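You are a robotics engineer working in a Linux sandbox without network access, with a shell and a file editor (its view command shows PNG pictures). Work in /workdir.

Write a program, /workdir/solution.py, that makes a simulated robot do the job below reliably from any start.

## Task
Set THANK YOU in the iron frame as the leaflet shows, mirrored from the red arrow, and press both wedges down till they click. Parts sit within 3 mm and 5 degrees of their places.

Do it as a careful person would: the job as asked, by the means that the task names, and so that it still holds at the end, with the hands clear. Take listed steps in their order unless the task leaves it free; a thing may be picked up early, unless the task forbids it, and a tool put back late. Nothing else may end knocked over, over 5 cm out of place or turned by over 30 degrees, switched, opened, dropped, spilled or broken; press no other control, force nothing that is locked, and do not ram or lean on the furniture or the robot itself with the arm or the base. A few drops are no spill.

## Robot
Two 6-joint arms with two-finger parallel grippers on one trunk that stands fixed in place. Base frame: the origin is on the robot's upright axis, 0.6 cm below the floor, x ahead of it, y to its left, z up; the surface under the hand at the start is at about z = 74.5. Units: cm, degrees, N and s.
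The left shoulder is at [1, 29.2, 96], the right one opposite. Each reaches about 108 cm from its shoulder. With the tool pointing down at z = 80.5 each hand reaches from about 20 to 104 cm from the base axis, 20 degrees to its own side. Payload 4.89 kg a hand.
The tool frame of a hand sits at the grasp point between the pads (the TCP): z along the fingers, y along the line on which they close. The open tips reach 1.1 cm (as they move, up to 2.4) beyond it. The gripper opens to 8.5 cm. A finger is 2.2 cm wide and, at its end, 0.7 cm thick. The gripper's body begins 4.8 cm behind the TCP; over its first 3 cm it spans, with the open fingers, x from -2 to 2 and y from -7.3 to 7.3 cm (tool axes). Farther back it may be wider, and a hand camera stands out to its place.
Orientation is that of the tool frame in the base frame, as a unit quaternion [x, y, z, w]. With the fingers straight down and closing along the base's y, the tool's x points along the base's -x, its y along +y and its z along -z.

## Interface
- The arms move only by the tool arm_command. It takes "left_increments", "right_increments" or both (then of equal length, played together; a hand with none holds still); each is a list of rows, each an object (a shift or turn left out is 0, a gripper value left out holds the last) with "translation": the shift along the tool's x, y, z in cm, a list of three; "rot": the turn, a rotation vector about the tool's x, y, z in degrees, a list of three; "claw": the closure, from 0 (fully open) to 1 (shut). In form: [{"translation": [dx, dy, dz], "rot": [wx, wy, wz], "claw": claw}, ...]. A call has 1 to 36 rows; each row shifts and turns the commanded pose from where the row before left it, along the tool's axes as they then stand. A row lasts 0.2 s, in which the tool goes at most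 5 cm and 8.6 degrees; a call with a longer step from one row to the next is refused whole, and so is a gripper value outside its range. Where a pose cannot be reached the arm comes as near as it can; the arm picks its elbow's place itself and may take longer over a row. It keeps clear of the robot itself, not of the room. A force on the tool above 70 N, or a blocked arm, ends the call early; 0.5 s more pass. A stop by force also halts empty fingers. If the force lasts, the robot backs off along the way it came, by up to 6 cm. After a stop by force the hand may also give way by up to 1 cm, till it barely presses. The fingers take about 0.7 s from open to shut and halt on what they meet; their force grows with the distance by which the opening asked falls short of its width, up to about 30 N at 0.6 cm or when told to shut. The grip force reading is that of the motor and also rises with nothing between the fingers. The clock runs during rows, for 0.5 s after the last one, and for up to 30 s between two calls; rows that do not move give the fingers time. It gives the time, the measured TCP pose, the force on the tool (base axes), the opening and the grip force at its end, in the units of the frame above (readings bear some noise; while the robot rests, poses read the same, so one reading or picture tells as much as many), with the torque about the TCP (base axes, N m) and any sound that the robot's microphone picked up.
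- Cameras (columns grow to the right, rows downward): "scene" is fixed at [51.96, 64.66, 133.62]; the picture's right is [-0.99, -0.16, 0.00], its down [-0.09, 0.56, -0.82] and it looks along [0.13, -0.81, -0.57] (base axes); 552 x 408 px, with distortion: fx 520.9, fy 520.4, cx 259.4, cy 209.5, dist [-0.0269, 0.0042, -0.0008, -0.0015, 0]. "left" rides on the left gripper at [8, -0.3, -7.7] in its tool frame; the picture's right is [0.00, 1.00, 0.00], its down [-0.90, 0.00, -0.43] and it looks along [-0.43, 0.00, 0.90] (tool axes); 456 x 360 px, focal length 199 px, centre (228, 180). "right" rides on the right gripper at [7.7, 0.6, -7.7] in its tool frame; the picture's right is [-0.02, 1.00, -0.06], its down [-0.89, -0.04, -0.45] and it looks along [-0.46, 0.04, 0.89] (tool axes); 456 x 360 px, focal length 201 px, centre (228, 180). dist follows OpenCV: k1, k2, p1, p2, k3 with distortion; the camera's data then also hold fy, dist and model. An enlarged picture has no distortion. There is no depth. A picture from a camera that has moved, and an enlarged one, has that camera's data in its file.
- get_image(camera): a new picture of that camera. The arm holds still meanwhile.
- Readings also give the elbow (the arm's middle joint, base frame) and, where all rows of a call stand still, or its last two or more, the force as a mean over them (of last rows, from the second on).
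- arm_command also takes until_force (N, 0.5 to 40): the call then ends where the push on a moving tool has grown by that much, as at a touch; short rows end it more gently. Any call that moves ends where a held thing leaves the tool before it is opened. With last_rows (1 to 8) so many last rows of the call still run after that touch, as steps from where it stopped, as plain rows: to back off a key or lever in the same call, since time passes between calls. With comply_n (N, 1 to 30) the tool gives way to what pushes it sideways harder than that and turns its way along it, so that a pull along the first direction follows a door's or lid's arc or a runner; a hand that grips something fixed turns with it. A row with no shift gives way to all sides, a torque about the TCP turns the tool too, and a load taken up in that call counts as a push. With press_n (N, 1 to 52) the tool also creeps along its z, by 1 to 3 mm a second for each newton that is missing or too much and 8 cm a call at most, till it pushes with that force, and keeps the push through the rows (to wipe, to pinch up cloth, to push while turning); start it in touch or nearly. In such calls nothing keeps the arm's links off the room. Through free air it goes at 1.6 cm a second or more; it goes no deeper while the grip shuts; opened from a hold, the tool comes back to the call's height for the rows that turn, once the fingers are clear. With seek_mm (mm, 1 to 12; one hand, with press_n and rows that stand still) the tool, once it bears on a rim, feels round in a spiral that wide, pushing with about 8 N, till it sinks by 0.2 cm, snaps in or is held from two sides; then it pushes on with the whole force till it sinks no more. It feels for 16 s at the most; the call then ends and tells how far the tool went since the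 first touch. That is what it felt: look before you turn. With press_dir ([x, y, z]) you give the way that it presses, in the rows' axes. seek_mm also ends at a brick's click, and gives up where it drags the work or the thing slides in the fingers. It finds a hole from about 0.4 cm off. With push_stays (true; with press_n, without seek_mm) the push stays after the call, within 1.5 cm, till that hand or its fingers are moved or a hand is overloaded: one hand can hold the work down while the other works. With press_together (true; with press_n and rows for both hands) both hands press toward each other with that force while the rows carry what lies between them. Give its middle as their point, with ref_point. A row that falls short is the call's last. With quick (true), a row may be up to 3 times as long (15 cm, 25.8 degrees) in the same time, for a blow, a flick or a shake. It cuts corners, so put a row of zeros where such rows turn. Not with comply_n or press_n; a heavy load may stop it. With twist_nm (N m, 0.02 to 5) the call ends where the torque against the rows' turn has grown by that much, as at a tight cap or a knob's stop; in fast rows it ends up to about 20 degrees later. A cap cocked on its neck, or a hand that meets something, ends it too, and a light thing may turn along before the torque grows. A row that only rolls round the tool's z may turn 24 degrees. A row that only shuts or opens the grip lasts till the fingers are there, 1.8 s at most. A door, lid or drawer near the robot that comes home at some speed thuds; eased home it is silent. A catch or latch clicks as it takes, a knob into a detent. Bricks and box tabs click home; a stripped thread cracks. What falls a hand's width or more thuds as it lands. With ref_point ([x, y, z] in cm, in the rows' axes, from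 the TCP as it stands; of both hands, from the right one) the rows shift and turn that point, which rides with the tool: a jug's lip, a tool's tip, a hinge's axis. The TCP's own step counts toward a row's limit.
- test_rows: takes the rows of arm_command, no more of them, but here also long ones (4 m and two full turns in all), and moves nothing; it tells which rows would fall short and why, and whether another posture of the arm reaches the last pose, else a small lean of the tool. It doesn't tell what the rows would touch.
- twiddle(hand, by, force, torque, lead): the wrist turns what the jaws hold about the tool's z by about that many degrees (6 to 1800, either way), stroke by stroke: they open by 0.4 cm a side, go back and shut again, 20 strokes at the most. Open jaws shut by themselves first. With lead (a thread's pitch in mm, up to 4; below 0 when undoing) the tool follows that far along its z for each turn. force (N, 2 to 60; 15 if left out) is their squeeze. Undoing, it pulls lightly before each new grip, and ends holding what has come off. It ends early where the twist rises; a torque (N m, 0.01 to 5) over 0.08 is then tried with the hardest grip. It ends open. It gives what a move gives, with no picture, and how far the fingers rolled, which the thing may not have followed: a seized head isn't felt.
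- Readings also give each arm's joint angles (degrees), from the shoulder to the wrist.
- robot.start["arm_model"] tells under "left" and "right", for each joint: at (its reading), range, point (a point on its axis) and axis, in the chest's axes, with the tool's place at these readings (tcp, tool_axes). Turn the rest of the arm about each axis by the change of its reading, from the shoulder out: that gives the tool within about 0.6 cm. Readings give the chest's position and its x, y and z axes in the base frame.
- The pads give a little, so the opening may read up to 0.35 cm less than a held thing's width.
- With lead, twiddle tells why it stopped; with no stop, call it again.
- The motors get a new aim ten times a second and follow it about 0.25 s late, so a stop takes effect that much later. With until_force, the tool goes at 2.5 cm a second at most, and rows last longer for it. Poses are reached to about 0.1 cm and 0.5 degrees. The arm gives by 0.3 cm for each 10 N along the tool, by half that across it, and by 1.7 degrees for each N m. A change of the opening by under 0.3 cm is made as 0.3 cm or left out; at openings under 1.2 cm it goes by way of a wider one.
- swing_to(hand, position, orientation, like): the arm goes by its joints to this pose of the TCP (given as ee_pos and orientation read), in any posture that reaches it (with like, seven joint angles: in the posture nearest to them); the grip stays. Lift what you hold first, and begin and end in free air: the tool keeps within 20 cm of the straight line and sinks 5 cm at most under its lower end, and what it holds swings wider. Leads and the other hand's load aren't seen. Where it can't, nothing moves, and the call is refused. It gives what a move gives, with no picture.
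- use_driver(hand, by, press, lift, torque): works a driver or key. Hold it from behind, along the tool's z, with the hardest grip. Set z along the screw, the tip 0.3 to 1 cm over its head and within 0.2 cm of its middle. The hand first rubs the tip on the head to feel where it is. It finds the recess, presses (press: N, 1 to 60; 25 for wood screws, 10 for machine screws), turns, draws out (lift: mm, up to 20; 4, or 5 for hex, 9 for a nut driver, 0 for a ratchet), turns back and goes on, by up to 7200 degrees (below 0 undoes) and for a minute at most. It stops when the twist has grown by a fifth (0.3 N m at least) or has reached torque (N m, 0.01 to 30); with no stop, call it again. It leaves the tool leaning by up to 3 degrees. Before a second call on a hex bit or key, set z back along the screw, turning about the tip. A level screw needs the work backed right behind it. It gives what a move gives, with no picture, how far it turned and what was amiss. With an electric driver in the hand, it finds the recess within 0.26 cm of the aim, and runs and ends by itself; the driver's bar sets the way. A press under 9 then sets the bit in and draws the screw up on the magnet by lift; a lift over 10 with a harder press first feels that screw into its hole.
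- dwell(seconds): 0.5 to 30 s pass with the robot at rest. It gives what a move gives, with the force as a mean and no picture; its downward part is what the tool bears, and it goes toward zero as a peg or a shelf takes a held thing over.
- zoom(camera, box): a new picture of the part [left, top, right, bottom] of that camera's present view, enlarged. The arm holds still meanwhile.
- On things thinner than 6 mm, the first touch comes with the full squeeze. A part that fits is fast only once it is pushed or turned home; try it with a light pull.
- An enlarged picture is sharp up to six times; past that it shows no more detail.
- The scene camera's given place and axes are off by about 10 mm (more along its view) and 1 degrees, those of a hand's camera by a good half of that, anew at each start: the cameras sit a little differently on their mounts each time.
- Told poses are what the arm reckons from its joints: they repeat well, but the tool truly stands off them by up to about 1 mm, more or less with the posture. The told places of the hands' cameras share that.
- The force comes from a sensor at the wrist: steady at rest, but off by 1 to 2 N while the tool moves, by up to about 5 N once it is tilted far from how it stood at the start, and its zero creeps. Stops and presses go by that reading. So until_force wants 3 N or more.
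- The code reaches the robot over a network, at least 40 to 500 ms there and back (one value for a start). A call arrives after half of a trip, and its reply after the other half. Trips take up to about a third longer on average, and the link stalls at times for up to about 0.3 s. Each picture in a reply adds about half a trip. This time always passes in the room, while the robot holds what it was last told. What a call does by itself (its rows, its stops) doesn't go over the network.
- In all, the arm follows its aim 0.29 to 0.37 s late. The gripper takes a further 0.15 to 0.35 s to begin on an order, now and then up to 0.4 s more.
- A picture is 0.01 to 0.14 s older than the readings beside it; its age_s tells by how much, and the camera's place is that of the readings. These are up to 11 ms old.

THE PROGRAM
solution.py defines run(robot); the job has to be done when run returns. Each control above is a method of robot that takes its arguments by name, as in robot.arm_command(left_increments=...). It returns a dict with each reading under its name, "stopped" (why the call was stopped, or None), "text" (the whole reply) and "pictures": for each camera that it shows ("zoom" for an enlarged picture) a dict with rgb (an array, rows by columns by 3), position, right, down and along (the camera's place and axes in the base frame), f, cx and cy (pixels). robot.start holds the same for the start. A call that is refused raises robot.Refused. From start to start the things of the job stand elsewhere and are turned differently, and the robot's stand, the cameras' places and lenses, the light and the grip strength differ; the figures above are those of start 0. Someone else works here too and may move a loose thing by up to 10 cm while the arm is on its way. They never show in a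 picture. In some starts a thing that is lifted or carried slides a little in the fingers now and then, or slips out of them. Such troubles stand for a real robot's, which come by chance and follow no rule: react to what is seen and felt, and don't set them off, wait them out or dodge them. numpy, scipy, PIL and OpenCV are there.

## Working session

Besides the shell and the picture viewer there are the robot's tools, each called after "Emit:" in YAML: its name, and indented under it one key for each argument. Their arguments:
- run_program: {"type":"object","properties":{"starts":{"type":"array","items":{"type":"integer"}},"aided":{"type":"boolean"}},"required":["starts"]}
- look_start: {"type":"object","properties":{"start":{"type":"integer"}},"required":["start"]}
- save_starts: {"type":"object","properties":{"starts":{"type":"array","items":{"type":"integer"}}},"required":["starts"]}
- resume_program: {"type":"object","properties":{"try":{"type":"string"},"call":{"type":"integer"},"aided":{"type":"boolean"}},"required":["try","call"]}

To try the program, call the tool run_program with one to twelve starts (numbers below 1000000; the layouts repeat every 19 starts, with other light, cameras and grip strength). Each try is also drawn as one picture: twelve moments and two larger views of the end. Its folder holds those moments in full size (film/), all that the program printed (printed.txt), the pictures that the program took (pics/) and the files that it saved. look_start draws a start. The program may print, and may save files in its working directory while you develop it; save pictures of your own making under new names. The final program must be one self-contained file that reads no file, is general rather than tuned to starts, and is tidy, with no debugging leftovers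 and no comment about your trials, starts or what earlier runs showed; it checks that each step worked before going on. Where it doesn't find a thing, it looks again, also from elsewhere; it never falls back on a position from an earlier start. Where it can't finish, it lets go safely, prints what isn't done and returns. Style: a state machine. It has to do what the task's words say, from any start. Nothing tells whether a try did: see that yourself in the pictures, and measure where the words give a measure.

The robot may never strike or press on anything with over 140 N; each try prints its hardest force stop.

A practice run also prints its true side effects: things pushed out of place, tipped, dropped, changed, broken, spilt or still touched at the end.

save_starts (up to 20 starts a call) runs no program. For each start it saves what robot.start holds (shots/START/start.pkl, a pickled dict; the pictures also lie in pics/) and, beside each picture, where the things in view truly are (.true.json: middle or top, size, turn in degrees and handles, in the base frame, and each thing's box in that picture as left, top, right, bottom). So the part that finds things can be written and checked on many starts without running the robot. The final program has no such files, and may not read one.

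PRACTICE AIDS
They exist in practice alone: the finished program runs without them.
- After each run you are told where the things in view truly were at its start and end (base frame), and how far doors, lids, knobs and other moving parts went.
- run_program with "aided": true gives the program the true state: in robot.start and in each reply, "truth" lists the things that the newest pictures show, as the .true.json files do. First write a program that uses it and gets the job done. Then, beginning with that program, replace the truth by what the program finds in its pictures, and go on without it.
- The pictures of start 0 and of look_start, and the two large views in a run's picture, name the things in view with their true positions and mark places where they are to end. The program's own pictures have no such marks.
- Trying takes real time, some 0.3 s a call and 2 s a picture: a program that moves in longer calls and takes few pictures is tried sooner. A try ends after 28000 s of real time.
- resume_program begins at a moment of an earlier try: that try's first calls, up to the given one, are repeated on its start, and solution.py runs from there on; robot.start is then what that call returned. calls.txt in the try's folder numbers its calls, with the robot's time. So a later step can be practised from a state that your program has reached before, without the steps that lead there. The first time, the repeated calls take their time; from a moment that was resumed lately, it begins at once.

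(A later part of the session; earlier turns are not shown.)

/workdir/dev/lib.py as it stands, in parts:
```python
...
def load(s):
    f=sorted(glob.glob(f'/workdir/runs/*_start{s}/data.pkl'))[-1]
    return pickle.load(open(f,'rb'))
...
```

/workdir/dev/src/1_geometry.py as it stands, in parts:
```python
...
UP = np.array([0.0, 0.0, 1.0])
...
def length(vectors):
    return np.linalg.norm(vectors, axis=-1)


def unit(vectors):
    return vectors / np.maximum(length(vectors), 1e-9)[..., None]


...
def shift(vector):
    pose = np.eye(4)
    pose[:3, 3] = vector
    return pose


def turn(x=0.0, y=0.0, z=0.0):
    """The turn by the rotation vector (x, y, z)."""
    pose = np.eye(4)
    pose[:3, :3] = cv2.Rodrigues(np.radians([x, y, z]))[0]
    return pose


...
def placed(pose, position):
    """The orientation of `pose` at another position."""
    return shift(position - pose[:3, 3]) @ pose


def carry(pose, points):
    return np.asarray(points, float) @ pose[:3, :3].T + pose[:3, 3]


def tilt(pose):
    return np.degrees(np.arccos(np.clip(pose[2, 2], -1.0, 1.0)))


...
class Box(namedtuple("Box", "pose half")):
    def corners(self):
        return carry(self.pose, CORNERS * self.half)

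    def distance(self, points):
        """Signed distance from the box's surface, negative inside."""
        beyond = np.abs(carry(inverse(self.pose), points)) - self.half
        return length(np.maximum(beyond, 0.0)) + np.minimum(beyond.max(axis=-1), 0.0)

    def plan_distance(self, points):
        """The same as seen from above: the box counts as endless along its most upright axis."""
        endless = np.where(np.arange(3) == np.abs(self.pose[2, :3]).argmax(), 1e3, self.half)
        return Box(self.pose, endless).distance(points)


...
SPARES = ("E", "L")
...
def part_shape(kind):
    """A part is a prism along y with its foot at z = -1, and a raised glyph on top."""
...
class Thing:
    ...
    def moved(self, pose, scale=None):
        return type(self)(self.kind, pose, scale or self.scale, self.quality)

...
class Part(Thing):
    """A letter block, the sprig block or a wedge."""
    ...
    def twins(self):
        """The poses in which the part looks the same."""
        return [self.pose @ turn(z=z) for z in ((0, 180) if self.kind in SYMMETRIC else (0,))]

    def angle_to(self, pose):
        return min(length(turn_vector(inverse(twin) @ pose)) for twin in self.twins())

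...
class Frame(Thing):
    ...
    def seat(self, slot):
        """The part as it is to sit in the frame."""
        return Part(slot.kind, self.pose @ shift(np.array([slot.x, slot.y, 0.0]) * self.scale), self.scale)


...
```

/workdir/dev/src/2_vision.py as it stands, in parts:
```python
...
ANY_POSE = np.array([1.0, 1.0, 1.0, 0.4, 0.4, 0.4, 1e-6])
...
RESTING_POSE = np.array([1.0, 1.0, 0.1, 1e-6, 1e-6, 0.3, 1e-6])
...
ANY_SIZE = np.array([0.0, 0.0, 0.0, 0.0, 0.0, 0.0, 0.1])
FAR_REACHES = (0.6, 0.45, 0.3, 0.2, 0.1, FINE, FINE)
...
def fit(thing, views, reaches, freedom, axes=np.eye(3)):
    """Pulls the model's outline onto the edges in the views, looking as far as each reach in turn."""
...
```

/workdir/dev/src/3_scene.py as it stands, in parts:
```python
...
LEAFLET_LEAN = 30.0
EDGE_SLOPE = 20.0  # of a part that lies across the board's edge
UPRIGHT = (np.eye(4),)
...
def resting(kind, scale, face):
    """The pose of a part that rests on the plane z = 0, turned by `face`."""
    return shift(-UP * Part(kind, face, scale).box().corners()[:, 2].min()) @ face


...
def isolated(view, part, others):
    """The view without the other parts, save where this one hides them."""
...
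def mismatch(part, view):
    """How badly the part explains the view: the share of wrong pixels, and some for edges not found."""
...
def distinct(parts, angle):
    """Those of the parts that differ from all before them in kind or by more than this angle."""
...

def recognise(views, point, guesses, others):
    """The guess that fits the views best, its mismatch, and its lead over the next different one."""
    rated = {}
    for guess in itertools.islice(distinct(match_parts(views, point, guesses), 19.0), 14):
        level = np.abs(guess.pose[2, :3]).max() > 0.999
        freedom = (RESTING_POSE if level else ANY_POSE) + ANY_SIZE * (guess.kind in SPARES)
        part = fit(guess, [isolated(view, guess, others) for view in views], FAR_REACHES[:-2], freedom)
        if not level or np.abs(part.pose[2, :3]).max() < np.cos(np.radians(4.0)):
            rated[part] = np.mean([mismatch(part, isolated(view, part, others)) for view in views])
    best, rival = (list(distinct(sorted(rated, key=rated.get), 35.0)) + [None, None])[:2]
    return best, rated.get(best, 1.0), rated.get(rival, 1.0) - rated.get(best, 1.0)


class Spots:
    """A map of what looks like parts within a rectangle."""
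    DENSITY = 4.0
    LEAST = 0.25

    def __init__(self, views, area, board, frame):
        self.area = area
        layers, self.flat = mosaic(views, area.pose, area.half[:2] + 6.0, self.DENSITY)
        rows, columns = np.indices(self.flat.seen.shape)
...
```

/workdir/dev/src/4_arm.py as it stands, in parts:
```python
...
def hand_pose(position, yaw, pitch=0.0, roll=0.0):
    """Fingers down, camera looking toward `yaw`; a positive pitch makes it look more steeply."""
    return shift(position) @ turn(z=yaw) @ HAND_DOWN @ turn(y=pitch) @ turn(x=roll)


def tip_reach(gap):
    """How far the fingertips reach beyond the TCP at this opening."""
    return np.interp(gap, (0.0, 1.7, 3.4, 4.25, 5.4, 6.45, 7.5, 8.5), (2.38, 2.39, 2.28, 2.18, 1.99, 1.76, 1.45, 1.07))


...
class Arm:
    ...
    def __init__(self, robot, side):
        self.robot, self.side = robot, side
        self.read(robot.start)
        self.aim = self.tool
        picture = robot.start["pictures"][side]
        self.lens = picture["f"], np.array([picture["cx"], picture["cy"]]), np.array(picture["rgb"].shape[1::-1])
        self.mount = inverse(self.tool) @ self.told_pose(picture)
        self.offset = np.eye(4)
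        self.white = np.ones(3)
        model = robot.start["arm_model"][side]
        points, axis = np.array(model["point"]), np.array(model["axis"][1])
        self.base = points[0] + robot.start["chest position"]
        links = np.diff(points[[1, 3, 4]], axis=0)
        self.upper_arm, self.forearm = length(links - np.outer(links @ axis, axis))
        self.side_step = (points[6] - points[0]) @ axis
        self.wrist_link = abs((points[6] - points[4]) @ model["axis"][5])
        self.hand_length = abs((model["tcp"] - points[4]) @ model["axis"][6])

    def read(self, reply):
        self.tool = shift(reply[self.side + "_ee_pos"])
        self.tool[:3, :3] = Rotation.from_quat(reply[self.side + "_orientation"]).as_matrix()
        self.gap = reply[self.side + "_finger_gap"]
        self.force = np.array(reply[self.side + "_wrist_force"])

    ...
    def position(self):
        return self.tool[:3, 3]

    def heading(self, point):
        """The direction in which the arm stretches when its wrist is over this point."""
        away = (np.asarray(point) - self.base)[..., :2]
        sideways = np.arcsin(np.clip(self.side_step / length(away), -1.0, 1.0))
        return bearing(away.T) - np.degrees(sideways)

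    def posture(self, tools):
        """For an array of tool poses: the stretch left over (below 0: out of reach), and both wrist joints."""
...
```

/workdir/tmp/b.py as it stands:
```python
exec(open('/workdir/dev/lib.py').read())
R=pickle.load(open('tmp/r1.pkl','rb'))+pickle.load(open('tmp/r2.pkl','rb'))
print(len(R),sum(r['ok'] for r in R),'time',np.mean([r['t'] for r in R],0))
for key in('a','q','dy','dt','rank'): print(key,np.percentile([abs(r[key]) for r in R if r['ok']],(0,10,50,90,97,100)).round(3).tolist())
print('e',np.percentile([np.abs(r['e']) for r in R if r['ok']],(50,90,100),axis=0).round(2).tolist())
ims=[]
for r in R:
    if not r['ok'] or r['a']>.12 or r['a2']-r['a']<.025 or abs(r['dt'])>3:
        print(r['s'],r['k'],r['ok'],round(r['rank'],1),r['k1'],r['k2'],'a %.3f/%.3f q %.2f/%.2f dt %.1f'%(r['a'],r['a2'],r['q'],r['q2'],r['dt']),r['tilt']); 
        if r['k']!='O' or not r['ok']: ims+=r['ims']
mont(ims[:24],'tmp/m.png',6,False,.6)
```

```bash
cd /workdir && python3 - <<'EOF'
p='/workdir/dev/src/3_scene.py'; s=open(p).read()
a=s.index("        level = np.abs(guess.pose"); b=s.index("class Spots")
s=s[:a]+'''        part = fit_resting(guess, [isolated(view, guess, others) for view in views], FAR_REACHES[:-2])
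        rated[part] = np.mean([mismatch(part, isolated(view, part, others)) for view in views])
    best, rival, *_ = *distinct(sorted(rated, key=rated.get), 35.0), None
    return best, rated[best], rated.get(rival, 1.0) - rated[best]


'''+s[b:]
s=s.replace('''def recognise(views''','''def fit_resting(part, views, reaches):
    """Fits a part that lies somewhere; one that is about level is taken to be quite level."""
    size = ANY_SIZE * (part.kind in SPARES)
    if length(part.slope()) > LEAST_SLOPE:
        part = fit(part, views, reaches, ANY_POSE + size)
    if length(part.slope()) <= LEAST_SLOPE:
        part = fit(part.moved(placed(turn(*-part.slope()) @ part.pose, part.position)), views, reaches, RESTING_POSE + size)
    return part


def recognise(views''')
s=s.replace("EDGE_SLOPE = 20.0  # of a part","EDGE_SLOPE, LEAST_SLOPE = 20.0, 6.0  # of a part")
open(p,'w').write(s)
p='/workdir/dev/src/1_geometry.py'; s=open(p).read()
s=s.replace('''    def angle_to(self, pose):''','''    def slope(self):
        """The turn by which the part is off lying level on one of its faces."""
        axis = self.pose[:3, np.abs(self.pose[2, :3]).argmax()]
        sine = np.cross(UP, axis * np.sign(axis[2]))
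        return unit(sine) * np.degrees(np.arcsin(length(sine)))

    def angle_to(self, pose):''')
open(p,'w').write(s)
EOF
python3 tmp/a.py tmp/r1.pkl 1 3 4 5 7 & python3 tmp/a.py tmp/r2.pkl 9 12 16 21 24; wait; python3 tmp/b.py
```

```text
1 ghost [-39.14 -20.91   1.6 ] 13.7
1 ghost [-35.38 -20.89   1.6 ] 11.7
1 ghost [-26.36 -20.9    1.6 ] 11.4
1 ghost [ 20.15 -20.94   1.6 ] 13.7
1 ghost [-28.95 -21.03   1.6 ] 10.9
5 ghost [29.55  3.38  1.6 ] 3.6
24 ghost [23.4   0.31  1.6 ] 3.3
130 130 time [1.88]
a [0.019, 0.038, 0.054, 0.09, 0.126, 0.166]
q [0.37, 0.526, 0.703, 0.819, 0.846, 0.884]
dy [0.0, 0.074, 0.369, 1.018, 1.276, 1.667]
dt [0.0, 0.0, 0.0, 0.452, 0.793, 1.362]
rank [0.031, 0.093, 0.271, 0.842, 1.11, 1.75]
e [[0.07, 0.07, 0.05], [0.18, 0.15, 0.12], [0.34, 0.29, 0.2]]
3 N True 0.9 N  a 0.143/0.265 q 0.58/0.00 dt 0.0 0
4 wedge True 0.1 wedge  a 0.166/0.191 q 0.58/0.00 dt 0.0 0
5 O True 0.7 O  a 0.085/0.094 q 0.50/0.00 dt 0.0 0
21 L True 0.1 L  a 0.132/0.265 q 0.53/0.00 dt 0.0 0
21 wedge True 0.3 wedge  a 0.133/0.194 q 0.58/0.00 dt 0.0 0
24 L True 0.2 L  a 0.123/0.320 q 0.37/0.00 dt 0.0 0
24 wedge True 0.1 wedge  a 0.125/0.217 q 0.44/0.00 dt 0.0 0
24 wedge True 0.3 wedge  a 0.080/0.084 q 0.73/0.00 dt -0.0 90
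```

```bash
cd /workdir && cat > dev/src/5_plan.py <<'EOF'


# ------------------------------------------------------------------------------------------------
# Planning

PICK_PLAY, RELEASE_PLAY = 1.0, 0.5  # how much wider than a part the fingers open
HOVER = 4.5                         # how far back from a grasp the hand stops to look
CARRY_HEIGHT = 4.8                  # of a carried part's lowest corner over the board
TIP_MARGIN = 0.18                   # between the fingertips and the frame
REGRASP_COST = 3.0
HAND_SPHERES = np.array([(0.0, 4.3, -4.3, 3.2), (0.0, -4.3, -4.3, 3.2), (0.0, 0.0, -9.0, 4.8), (0.0, 0.0, -13.5, 5.0),
                         (0.0, 0.0, -18.0, 5.2), (8.8, 0.0, -9.5, 4.0), (5.0, 0.0, -11.0, 3.5)])

Grasps = namedtuple("Grasps", "tools widths costs")  # the tool's poses in the part's axes
Plan = namedtuple("Plan", "cost arm part grasp width goal slot")  # with no slot, the goal is on the board


@lru_cache(maxsize=None)
def all_grasps(kind, scale):
    """Grasps across either pair of side faces, from all round, more or less deep and off the middle."""
    entries = []
    for yaw, pitch, (depth, cost), aside in itertools.product(
            range(0, 360, 90), range(0, 360, 15), ((0.1, 0.0), (-0.2, 0.6), (-0.45, 2.0)), (0.0, -0.45, 0.45)):
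        width = 2 * scale * part_shape(kind).half[int(yaw % 180 == 0)]
        tool = hand_pose(np.zeros(3), yaw, pitch) @ shift([aside, 0.0, depth - tip_reach(width)])
        entries.append((tool, width, cost + 0.5 * abs(aside)))
    return Grasps(*map(np.array, zip(*entries)))


def hand_spheres(gap, play):
    """Rows of (x, y, z, radius) in the tool's axes that cover the hand as it shuts by `play` to `gap`."""
    rows = []
    for back, half_width, thickness in ((0.0, 1.12, 0.75), (0.6, 0.85, 1.4), (1.2, 1.12, 0.8), (1.4, 0.85, 1.45),
                                        (2.4, 1.1, 1.6), (4.2, 1.7, 3.8)):
        for x, y in itertools.product(np.linspace(-1, 1, 5), np.linspace(0, 1, 4)):
            if abs(x) == 1 or y == 1:
                rows += [(x * half_width, side * (gap / 2 + y * (thickness + play / 2)), tip_reach(gap) - back, 0.0)
                         for side in (1, -1)]
    return np.vstack([rows, HAND_SPHERES])


def carry_all(poses, points):
    return points @ poses[:, :3, :3].transpose(0, 2, 1) + poses[:, None, :3, 3]


class Bench:
    """What is known about the things on the table, and the moves that are possible among them."""

    def __init__(self, arms):
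        self.arms = arms
        self.frame = self.board = self.leaflet = None
        self.loose = []
        self.seated = {}  # slot: the part's pose in the frame's axes

    def seated_parts(self):
        return [Part(slot.kind, self.frame.pose @ pose, self.frame.scale) for slot, pose in self.seated.items()]

    def others(self, part=None):
        return [other for other in self.loose if other is not part] + self.seated_parts()

    def forget(self, part):
        self.loose = [other for other in self.loose if other is not part]

    def carried(self, part):
        """The pose of the part straight above where it is, at the height for carrying."""
        rise = self.board.corners()[:, 2].max() + CARRY_HEIGHT - part.box().corners()[:, 2].min()
        return shift(UP * max(rise, 1.0)) @ part.pose

    def obstacles(self, arm, part=None, with_frame=True):
        table = Box(self.board.pose @ shift(-UP * (self.board.half[2] + 50.0)), np.array([200.0, 200.0, 50.0]))
        boxes = [table, self.board] + [other.box() for other in self.others(part)] + [self.frame.box()] * with_frame
        boxes.append(Box(self.leaflet.pose, self.leaflet.half + 0.4))
        return boxes + [Box(other.rest @ shift([3.0, 0.0, -17.0]), np.array([11.0, 10.0, 20.0]))
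                        for other in self.arms if other is not arm]

    @staticmethod
    def clearance(arm, tools, spheres, obstacles):
        """For each tool pose, the room between the hand or wrist and the obstacles; -1 if out of reach."""
        spare, wrist, joint = arm.posture(tools)
        points = np.concatenate([carry_all(tools, spheres[:, :3]), wrist[:, None], joint[:, None]], axis=1)
        radii = np.append(spheres[:, 3], (7.0, 7.0))
        room = np.full(len(tools), 3.0)
        for box in obstacles:
            chosen = radii >= 0 if box.distance(tools[:, :3, 3]).min() < 9.0 else radii > 0
            room = np.minimum(room, (box.distance(points[:, chosen]) - radii[chosen]).min(axis=1))
        return np.where(spare > 0, room, -1.0)

    def drop_heights(self, tools, width):
        """How far over its seat the part has to be let go so that the fingertips stay off the frame."""
        tips = np.array([[-1.1, 0.0, tip_reach(width)], [1.1, 0.0, tip_reach(width)]])
        return np.maximum(self.frame.position[2] + TIP_MARGIN - carry_all(tools, tips)[..., 2].min(axis=1), 0.0)

    def grasp_costs(self, part, pose, grasps, in_frame=False):
        """For each arm and grasp, the cost of taking or leaving the part at this pose; infinite if impossible."""
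        costs = np.full((len(self.arms), len(grasps.tools)), np.inf)
        tools = pose @ grasps.tools
        lean = np.degrees(np.arccos(np.clip(-tools[:, 2, 2], -1.0, 1.0)))
        for width in set(grasps.widths):
            chosen = np.flatnonzero((grasps.widths == width) & (lean < 62.0))
            base, low = grasps.costs[chosen] + (lean[chosen] / 30.0) ** 2, tools[chosen]
            if in_frame:
                drop = self.drop_heights(low, width)
                low[:, 2, 3] += drop
                base += np.where((drop < 0.62) & (np.abs(grasps.tools[chosen, 1, 1]) > 0.9), 4.0 * drop ** 2, np.inf)
            if not np.isfinite(base).any():
                continue
            spheres = hand_spheres(width, RELEASE_PLAY if in_frame else PICK_PLAY)
            for index, arm in enumerate(self.arms):
                obstacles = self.obstacles(arm, part, with_frame=not in_frame)
                ways = (low, low @ shift(-UP * 1.5), low @ shift(-UP * HOVER), shift(UP * (CARRY_HEIGHT + 1.0)) @ low)
                room = np.min([self.clearance(arm, way, spheres, obstacles) for way in ways], axis=0)
                spare, _, joint = arm.posture(low)
                total = (base + 4.0 * np.maximum(0.55 - room, 0.0) + 0.3 * np.maximum(4.0 - spare, 0.0)
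                         + length(joint - arm.base) / 60.0)
                costs[index, chosen] = np.where(room > 0.08, total, np.inf)
        return costs

    def free_spots(self, part):
        """A few places on the board with room to set the part down: near it, and within both arms' reach."""
        half = self.board.half
        points = carry(self.board.pose, [(x, y, half[2]) for x in np.arange(4.0 - half[0], half[0] - 4.0)
                                         for y in np.arange(4.0 - half[1], half[1] - 4.0)])
        room = np.min([thing.box().plan_distance(points) for thing in self.others(part) + [self.frame]], axis=0)
        room -= length(part.box().half)
        points, cramp = points[room > 0.5], 8.0 * np.maximum(3.5 - room[room > 0.5], 0.0)
        spots = []
        for costs in (length(points - self.frame.position) + 0.5 * length(points - part.position),
                      2.0 * np.max([length(points - arm.base) for arm in self.arms], axis=0)) * 2:
            spots += [point for point in points[np.argsort(costs + cramp)]
                      if all(length(point - spot) > 7.0 for spot in spots)][:1]
        return spots

    def stops(self, part, faces, grasps):
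        """Poses in which the part could be set down on the board, and the grasps' costs there."""
        poses, costs = [], [np.zeros((0, len(self.arms), len(grasps.tools)))]
        for (rank, spot), face, yaw in itertools.product(enumerate(self.free_spots(part)), faces, range(0, 360, 45)):
            poses.append(placed(self.frame.pose, spot) @ turn(z=yaw) @ resting(part.kind, part.scale, face))
            costs.append(self.grasp_costs(part, poses[-1], grasps)[None] + 0.1 * rank)
        return poses, np.concatenate(costs)

    def plan(self, part, slot):
        """The first move on the cheapest way into the slot (with no slot: to any free place), or None."""
        grasps = all_grasps(part.kind, part.scale)
        start = self.grasp_costs(part, part.pose, grasps)
        if slot:
            poses = self.frame.seat(slot).twins()
            costs = np.array([self.grasp_costs(part, pose, grasps, in_frame=True) for pose in poses])
        else:
            poses, costs = self.stops(part, UPRIGHT + SIDEWAYS * (tilt(part.pose) > 45.0), grasps)
        ends = len(poses)
        for faces, enough in ((UPRIGHT, 2.0 * REGRASP_COST), (SIDEWAYS, np.inf), (None, np.inf)):
            remaining = np.where(np.arange(len(poses)) < ends, 0.0, np.inf)
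            for _ in range(3):
                onward = (costs + remaining[:, None, None]).min(axis=0)
                remaining[ends:] = REGRASP_COST + (costs[ends:] + onward).min(axis=(1, 2))
            totals = start + costs + remaining[:, None, None]
            if totals.min() < enough or faces is None or np.isinf(start).all():
                break
            more_poses, more_costs = self.stops(part, faces, grasps)
            poses, costs = poses + more_poses, np.concatenate([costs, more_costs])
        if np.isinf(totals).all():
            return None
        goal, arm, grasp = np.unravel_index(totals.argmin(), totals.shape)
        return Plan(totals.min(), self.arms[arm], part, grasps.tools[grasp], grasps.widths[grasp], poses[goal],
                    slot if goal < ends else None)

    def plan_set_down(self, plan):
        """The plan changed to end on the board, for a part that is already in the hand; or None."""
        poses, costs = self.stops(plan.part, UPRIGHT + SIDEWAYS + UPSIDE_DOWN, only(plan))
        costs = costs[:, self.arms.index(plan.arm), 0]
        return plan._replace(goal=poses[costs.argmin()], slot=None) if np.isfinite(costs).any() else None


def only(plan):
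    return Grasps(plan.grasp[None], np.array([plan.width]), np.zeros(1))
EOF
python3 - <<'EOF'
p='/workdir/dev/src/4_arm.py'; s=open(p).read()
s=s.replace('''        self.hand_length = abs((model["tcp"] - points[4]) @ model["axis"][6])
''','''        self.hand_length = abs((model["tcp"] - points[4]) @ model["axis"][6])
        aside = self.base + carry(turn(z=30.0 * np.sign(self.base[1])), [38.0, 0.0, 12.0])
        self.rest = hand_pose(aside, self.heading(aside))
''')
open(p,'w').write(s)
EOF
python3 - <<'EOF'
import json,glob
for f in sorted(glob.glob('/workdir/shots/4/pics/*.true.json'))[:1]:
    d=json.load(open(f)); print(f,type(d)); L=d if isinstance(d,list) else list(d.values())[0]; print(L[0]); print([x for x in L if 'wedge' in x['name']])
print(glob.glob('/workdir/shots/4/pics/*'))
EOF
```

```text
/workdir/shots/4/pics/000_left.true.json <class 'dict'>Traceback (most recent call last):
  File "<stdin>", line 3, in <module>
TypeError: 'float' object is not subscriptable
```

```bash
cd /workdir && python3 - <<'EOF'
import json,glob
d=json.load(open('/workdir/shots/4/pics/000_scene.true.json')); print({k:(v if not isinstance(v,list) else len(v)) for k,v in d.items()})
L=[v for v in d.values() if isinstance(v,list)][0]; print([x for x in L if 'wedge' in x['name'] or ' k ' in x['name']])
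for s in range(39):
    N=set()
    for f in glob.glob(f'/workdir/shots/{s}/pics/*.true.json'):
        for t in [v for v in json.load(open(f)).values() if isinstance(v,list)][0]:
            if any(w in t['name'] for w in('letter','sprig','wedge','type frame','project board','leaflet')): N.add((t['name'],tuple(t['centre'])))
    print(len(N),end=' ')
EOF
```

```text
{'time_s': 0.0, 'things': 15}
[{'name': 'letter k block', 'centre': [81.0, -2.0, 75.2], 'size': [2.6, 3.3, 2.2], 'yaw': -35.0, 'tilt': 26, 'foot_top_z': [73.7, 76.8], 'box': [183, 204, 201, 218]}, {'name': 'brass wedge', 'centre': [52.5, -2.9, 75.5], 'size': [1.7, 3.2, 2.0], 'yaw': 1.0, 'tilt': 0, 'foot_top_z': [74.5, 76.5], 'box': [300, 253, 318, 272]}, {'name': 'brass wedge', 'centre': [80.8, -8.9, 74.6], 'size': [1.7, 3.2, 2.0], 'yaw': -8.0, 'tilt': 90, 'foot_top_z': [73.7, 75.4], 'box': [206, 192, 224, 206]}]
15 15 15 16 15 15 15 15 15 16 16 15 15 16 15 15 14 15 14 15 15 15 16 16 16 15 15 15 16 16 13 15 15 15 16 13 15 15 15 
```

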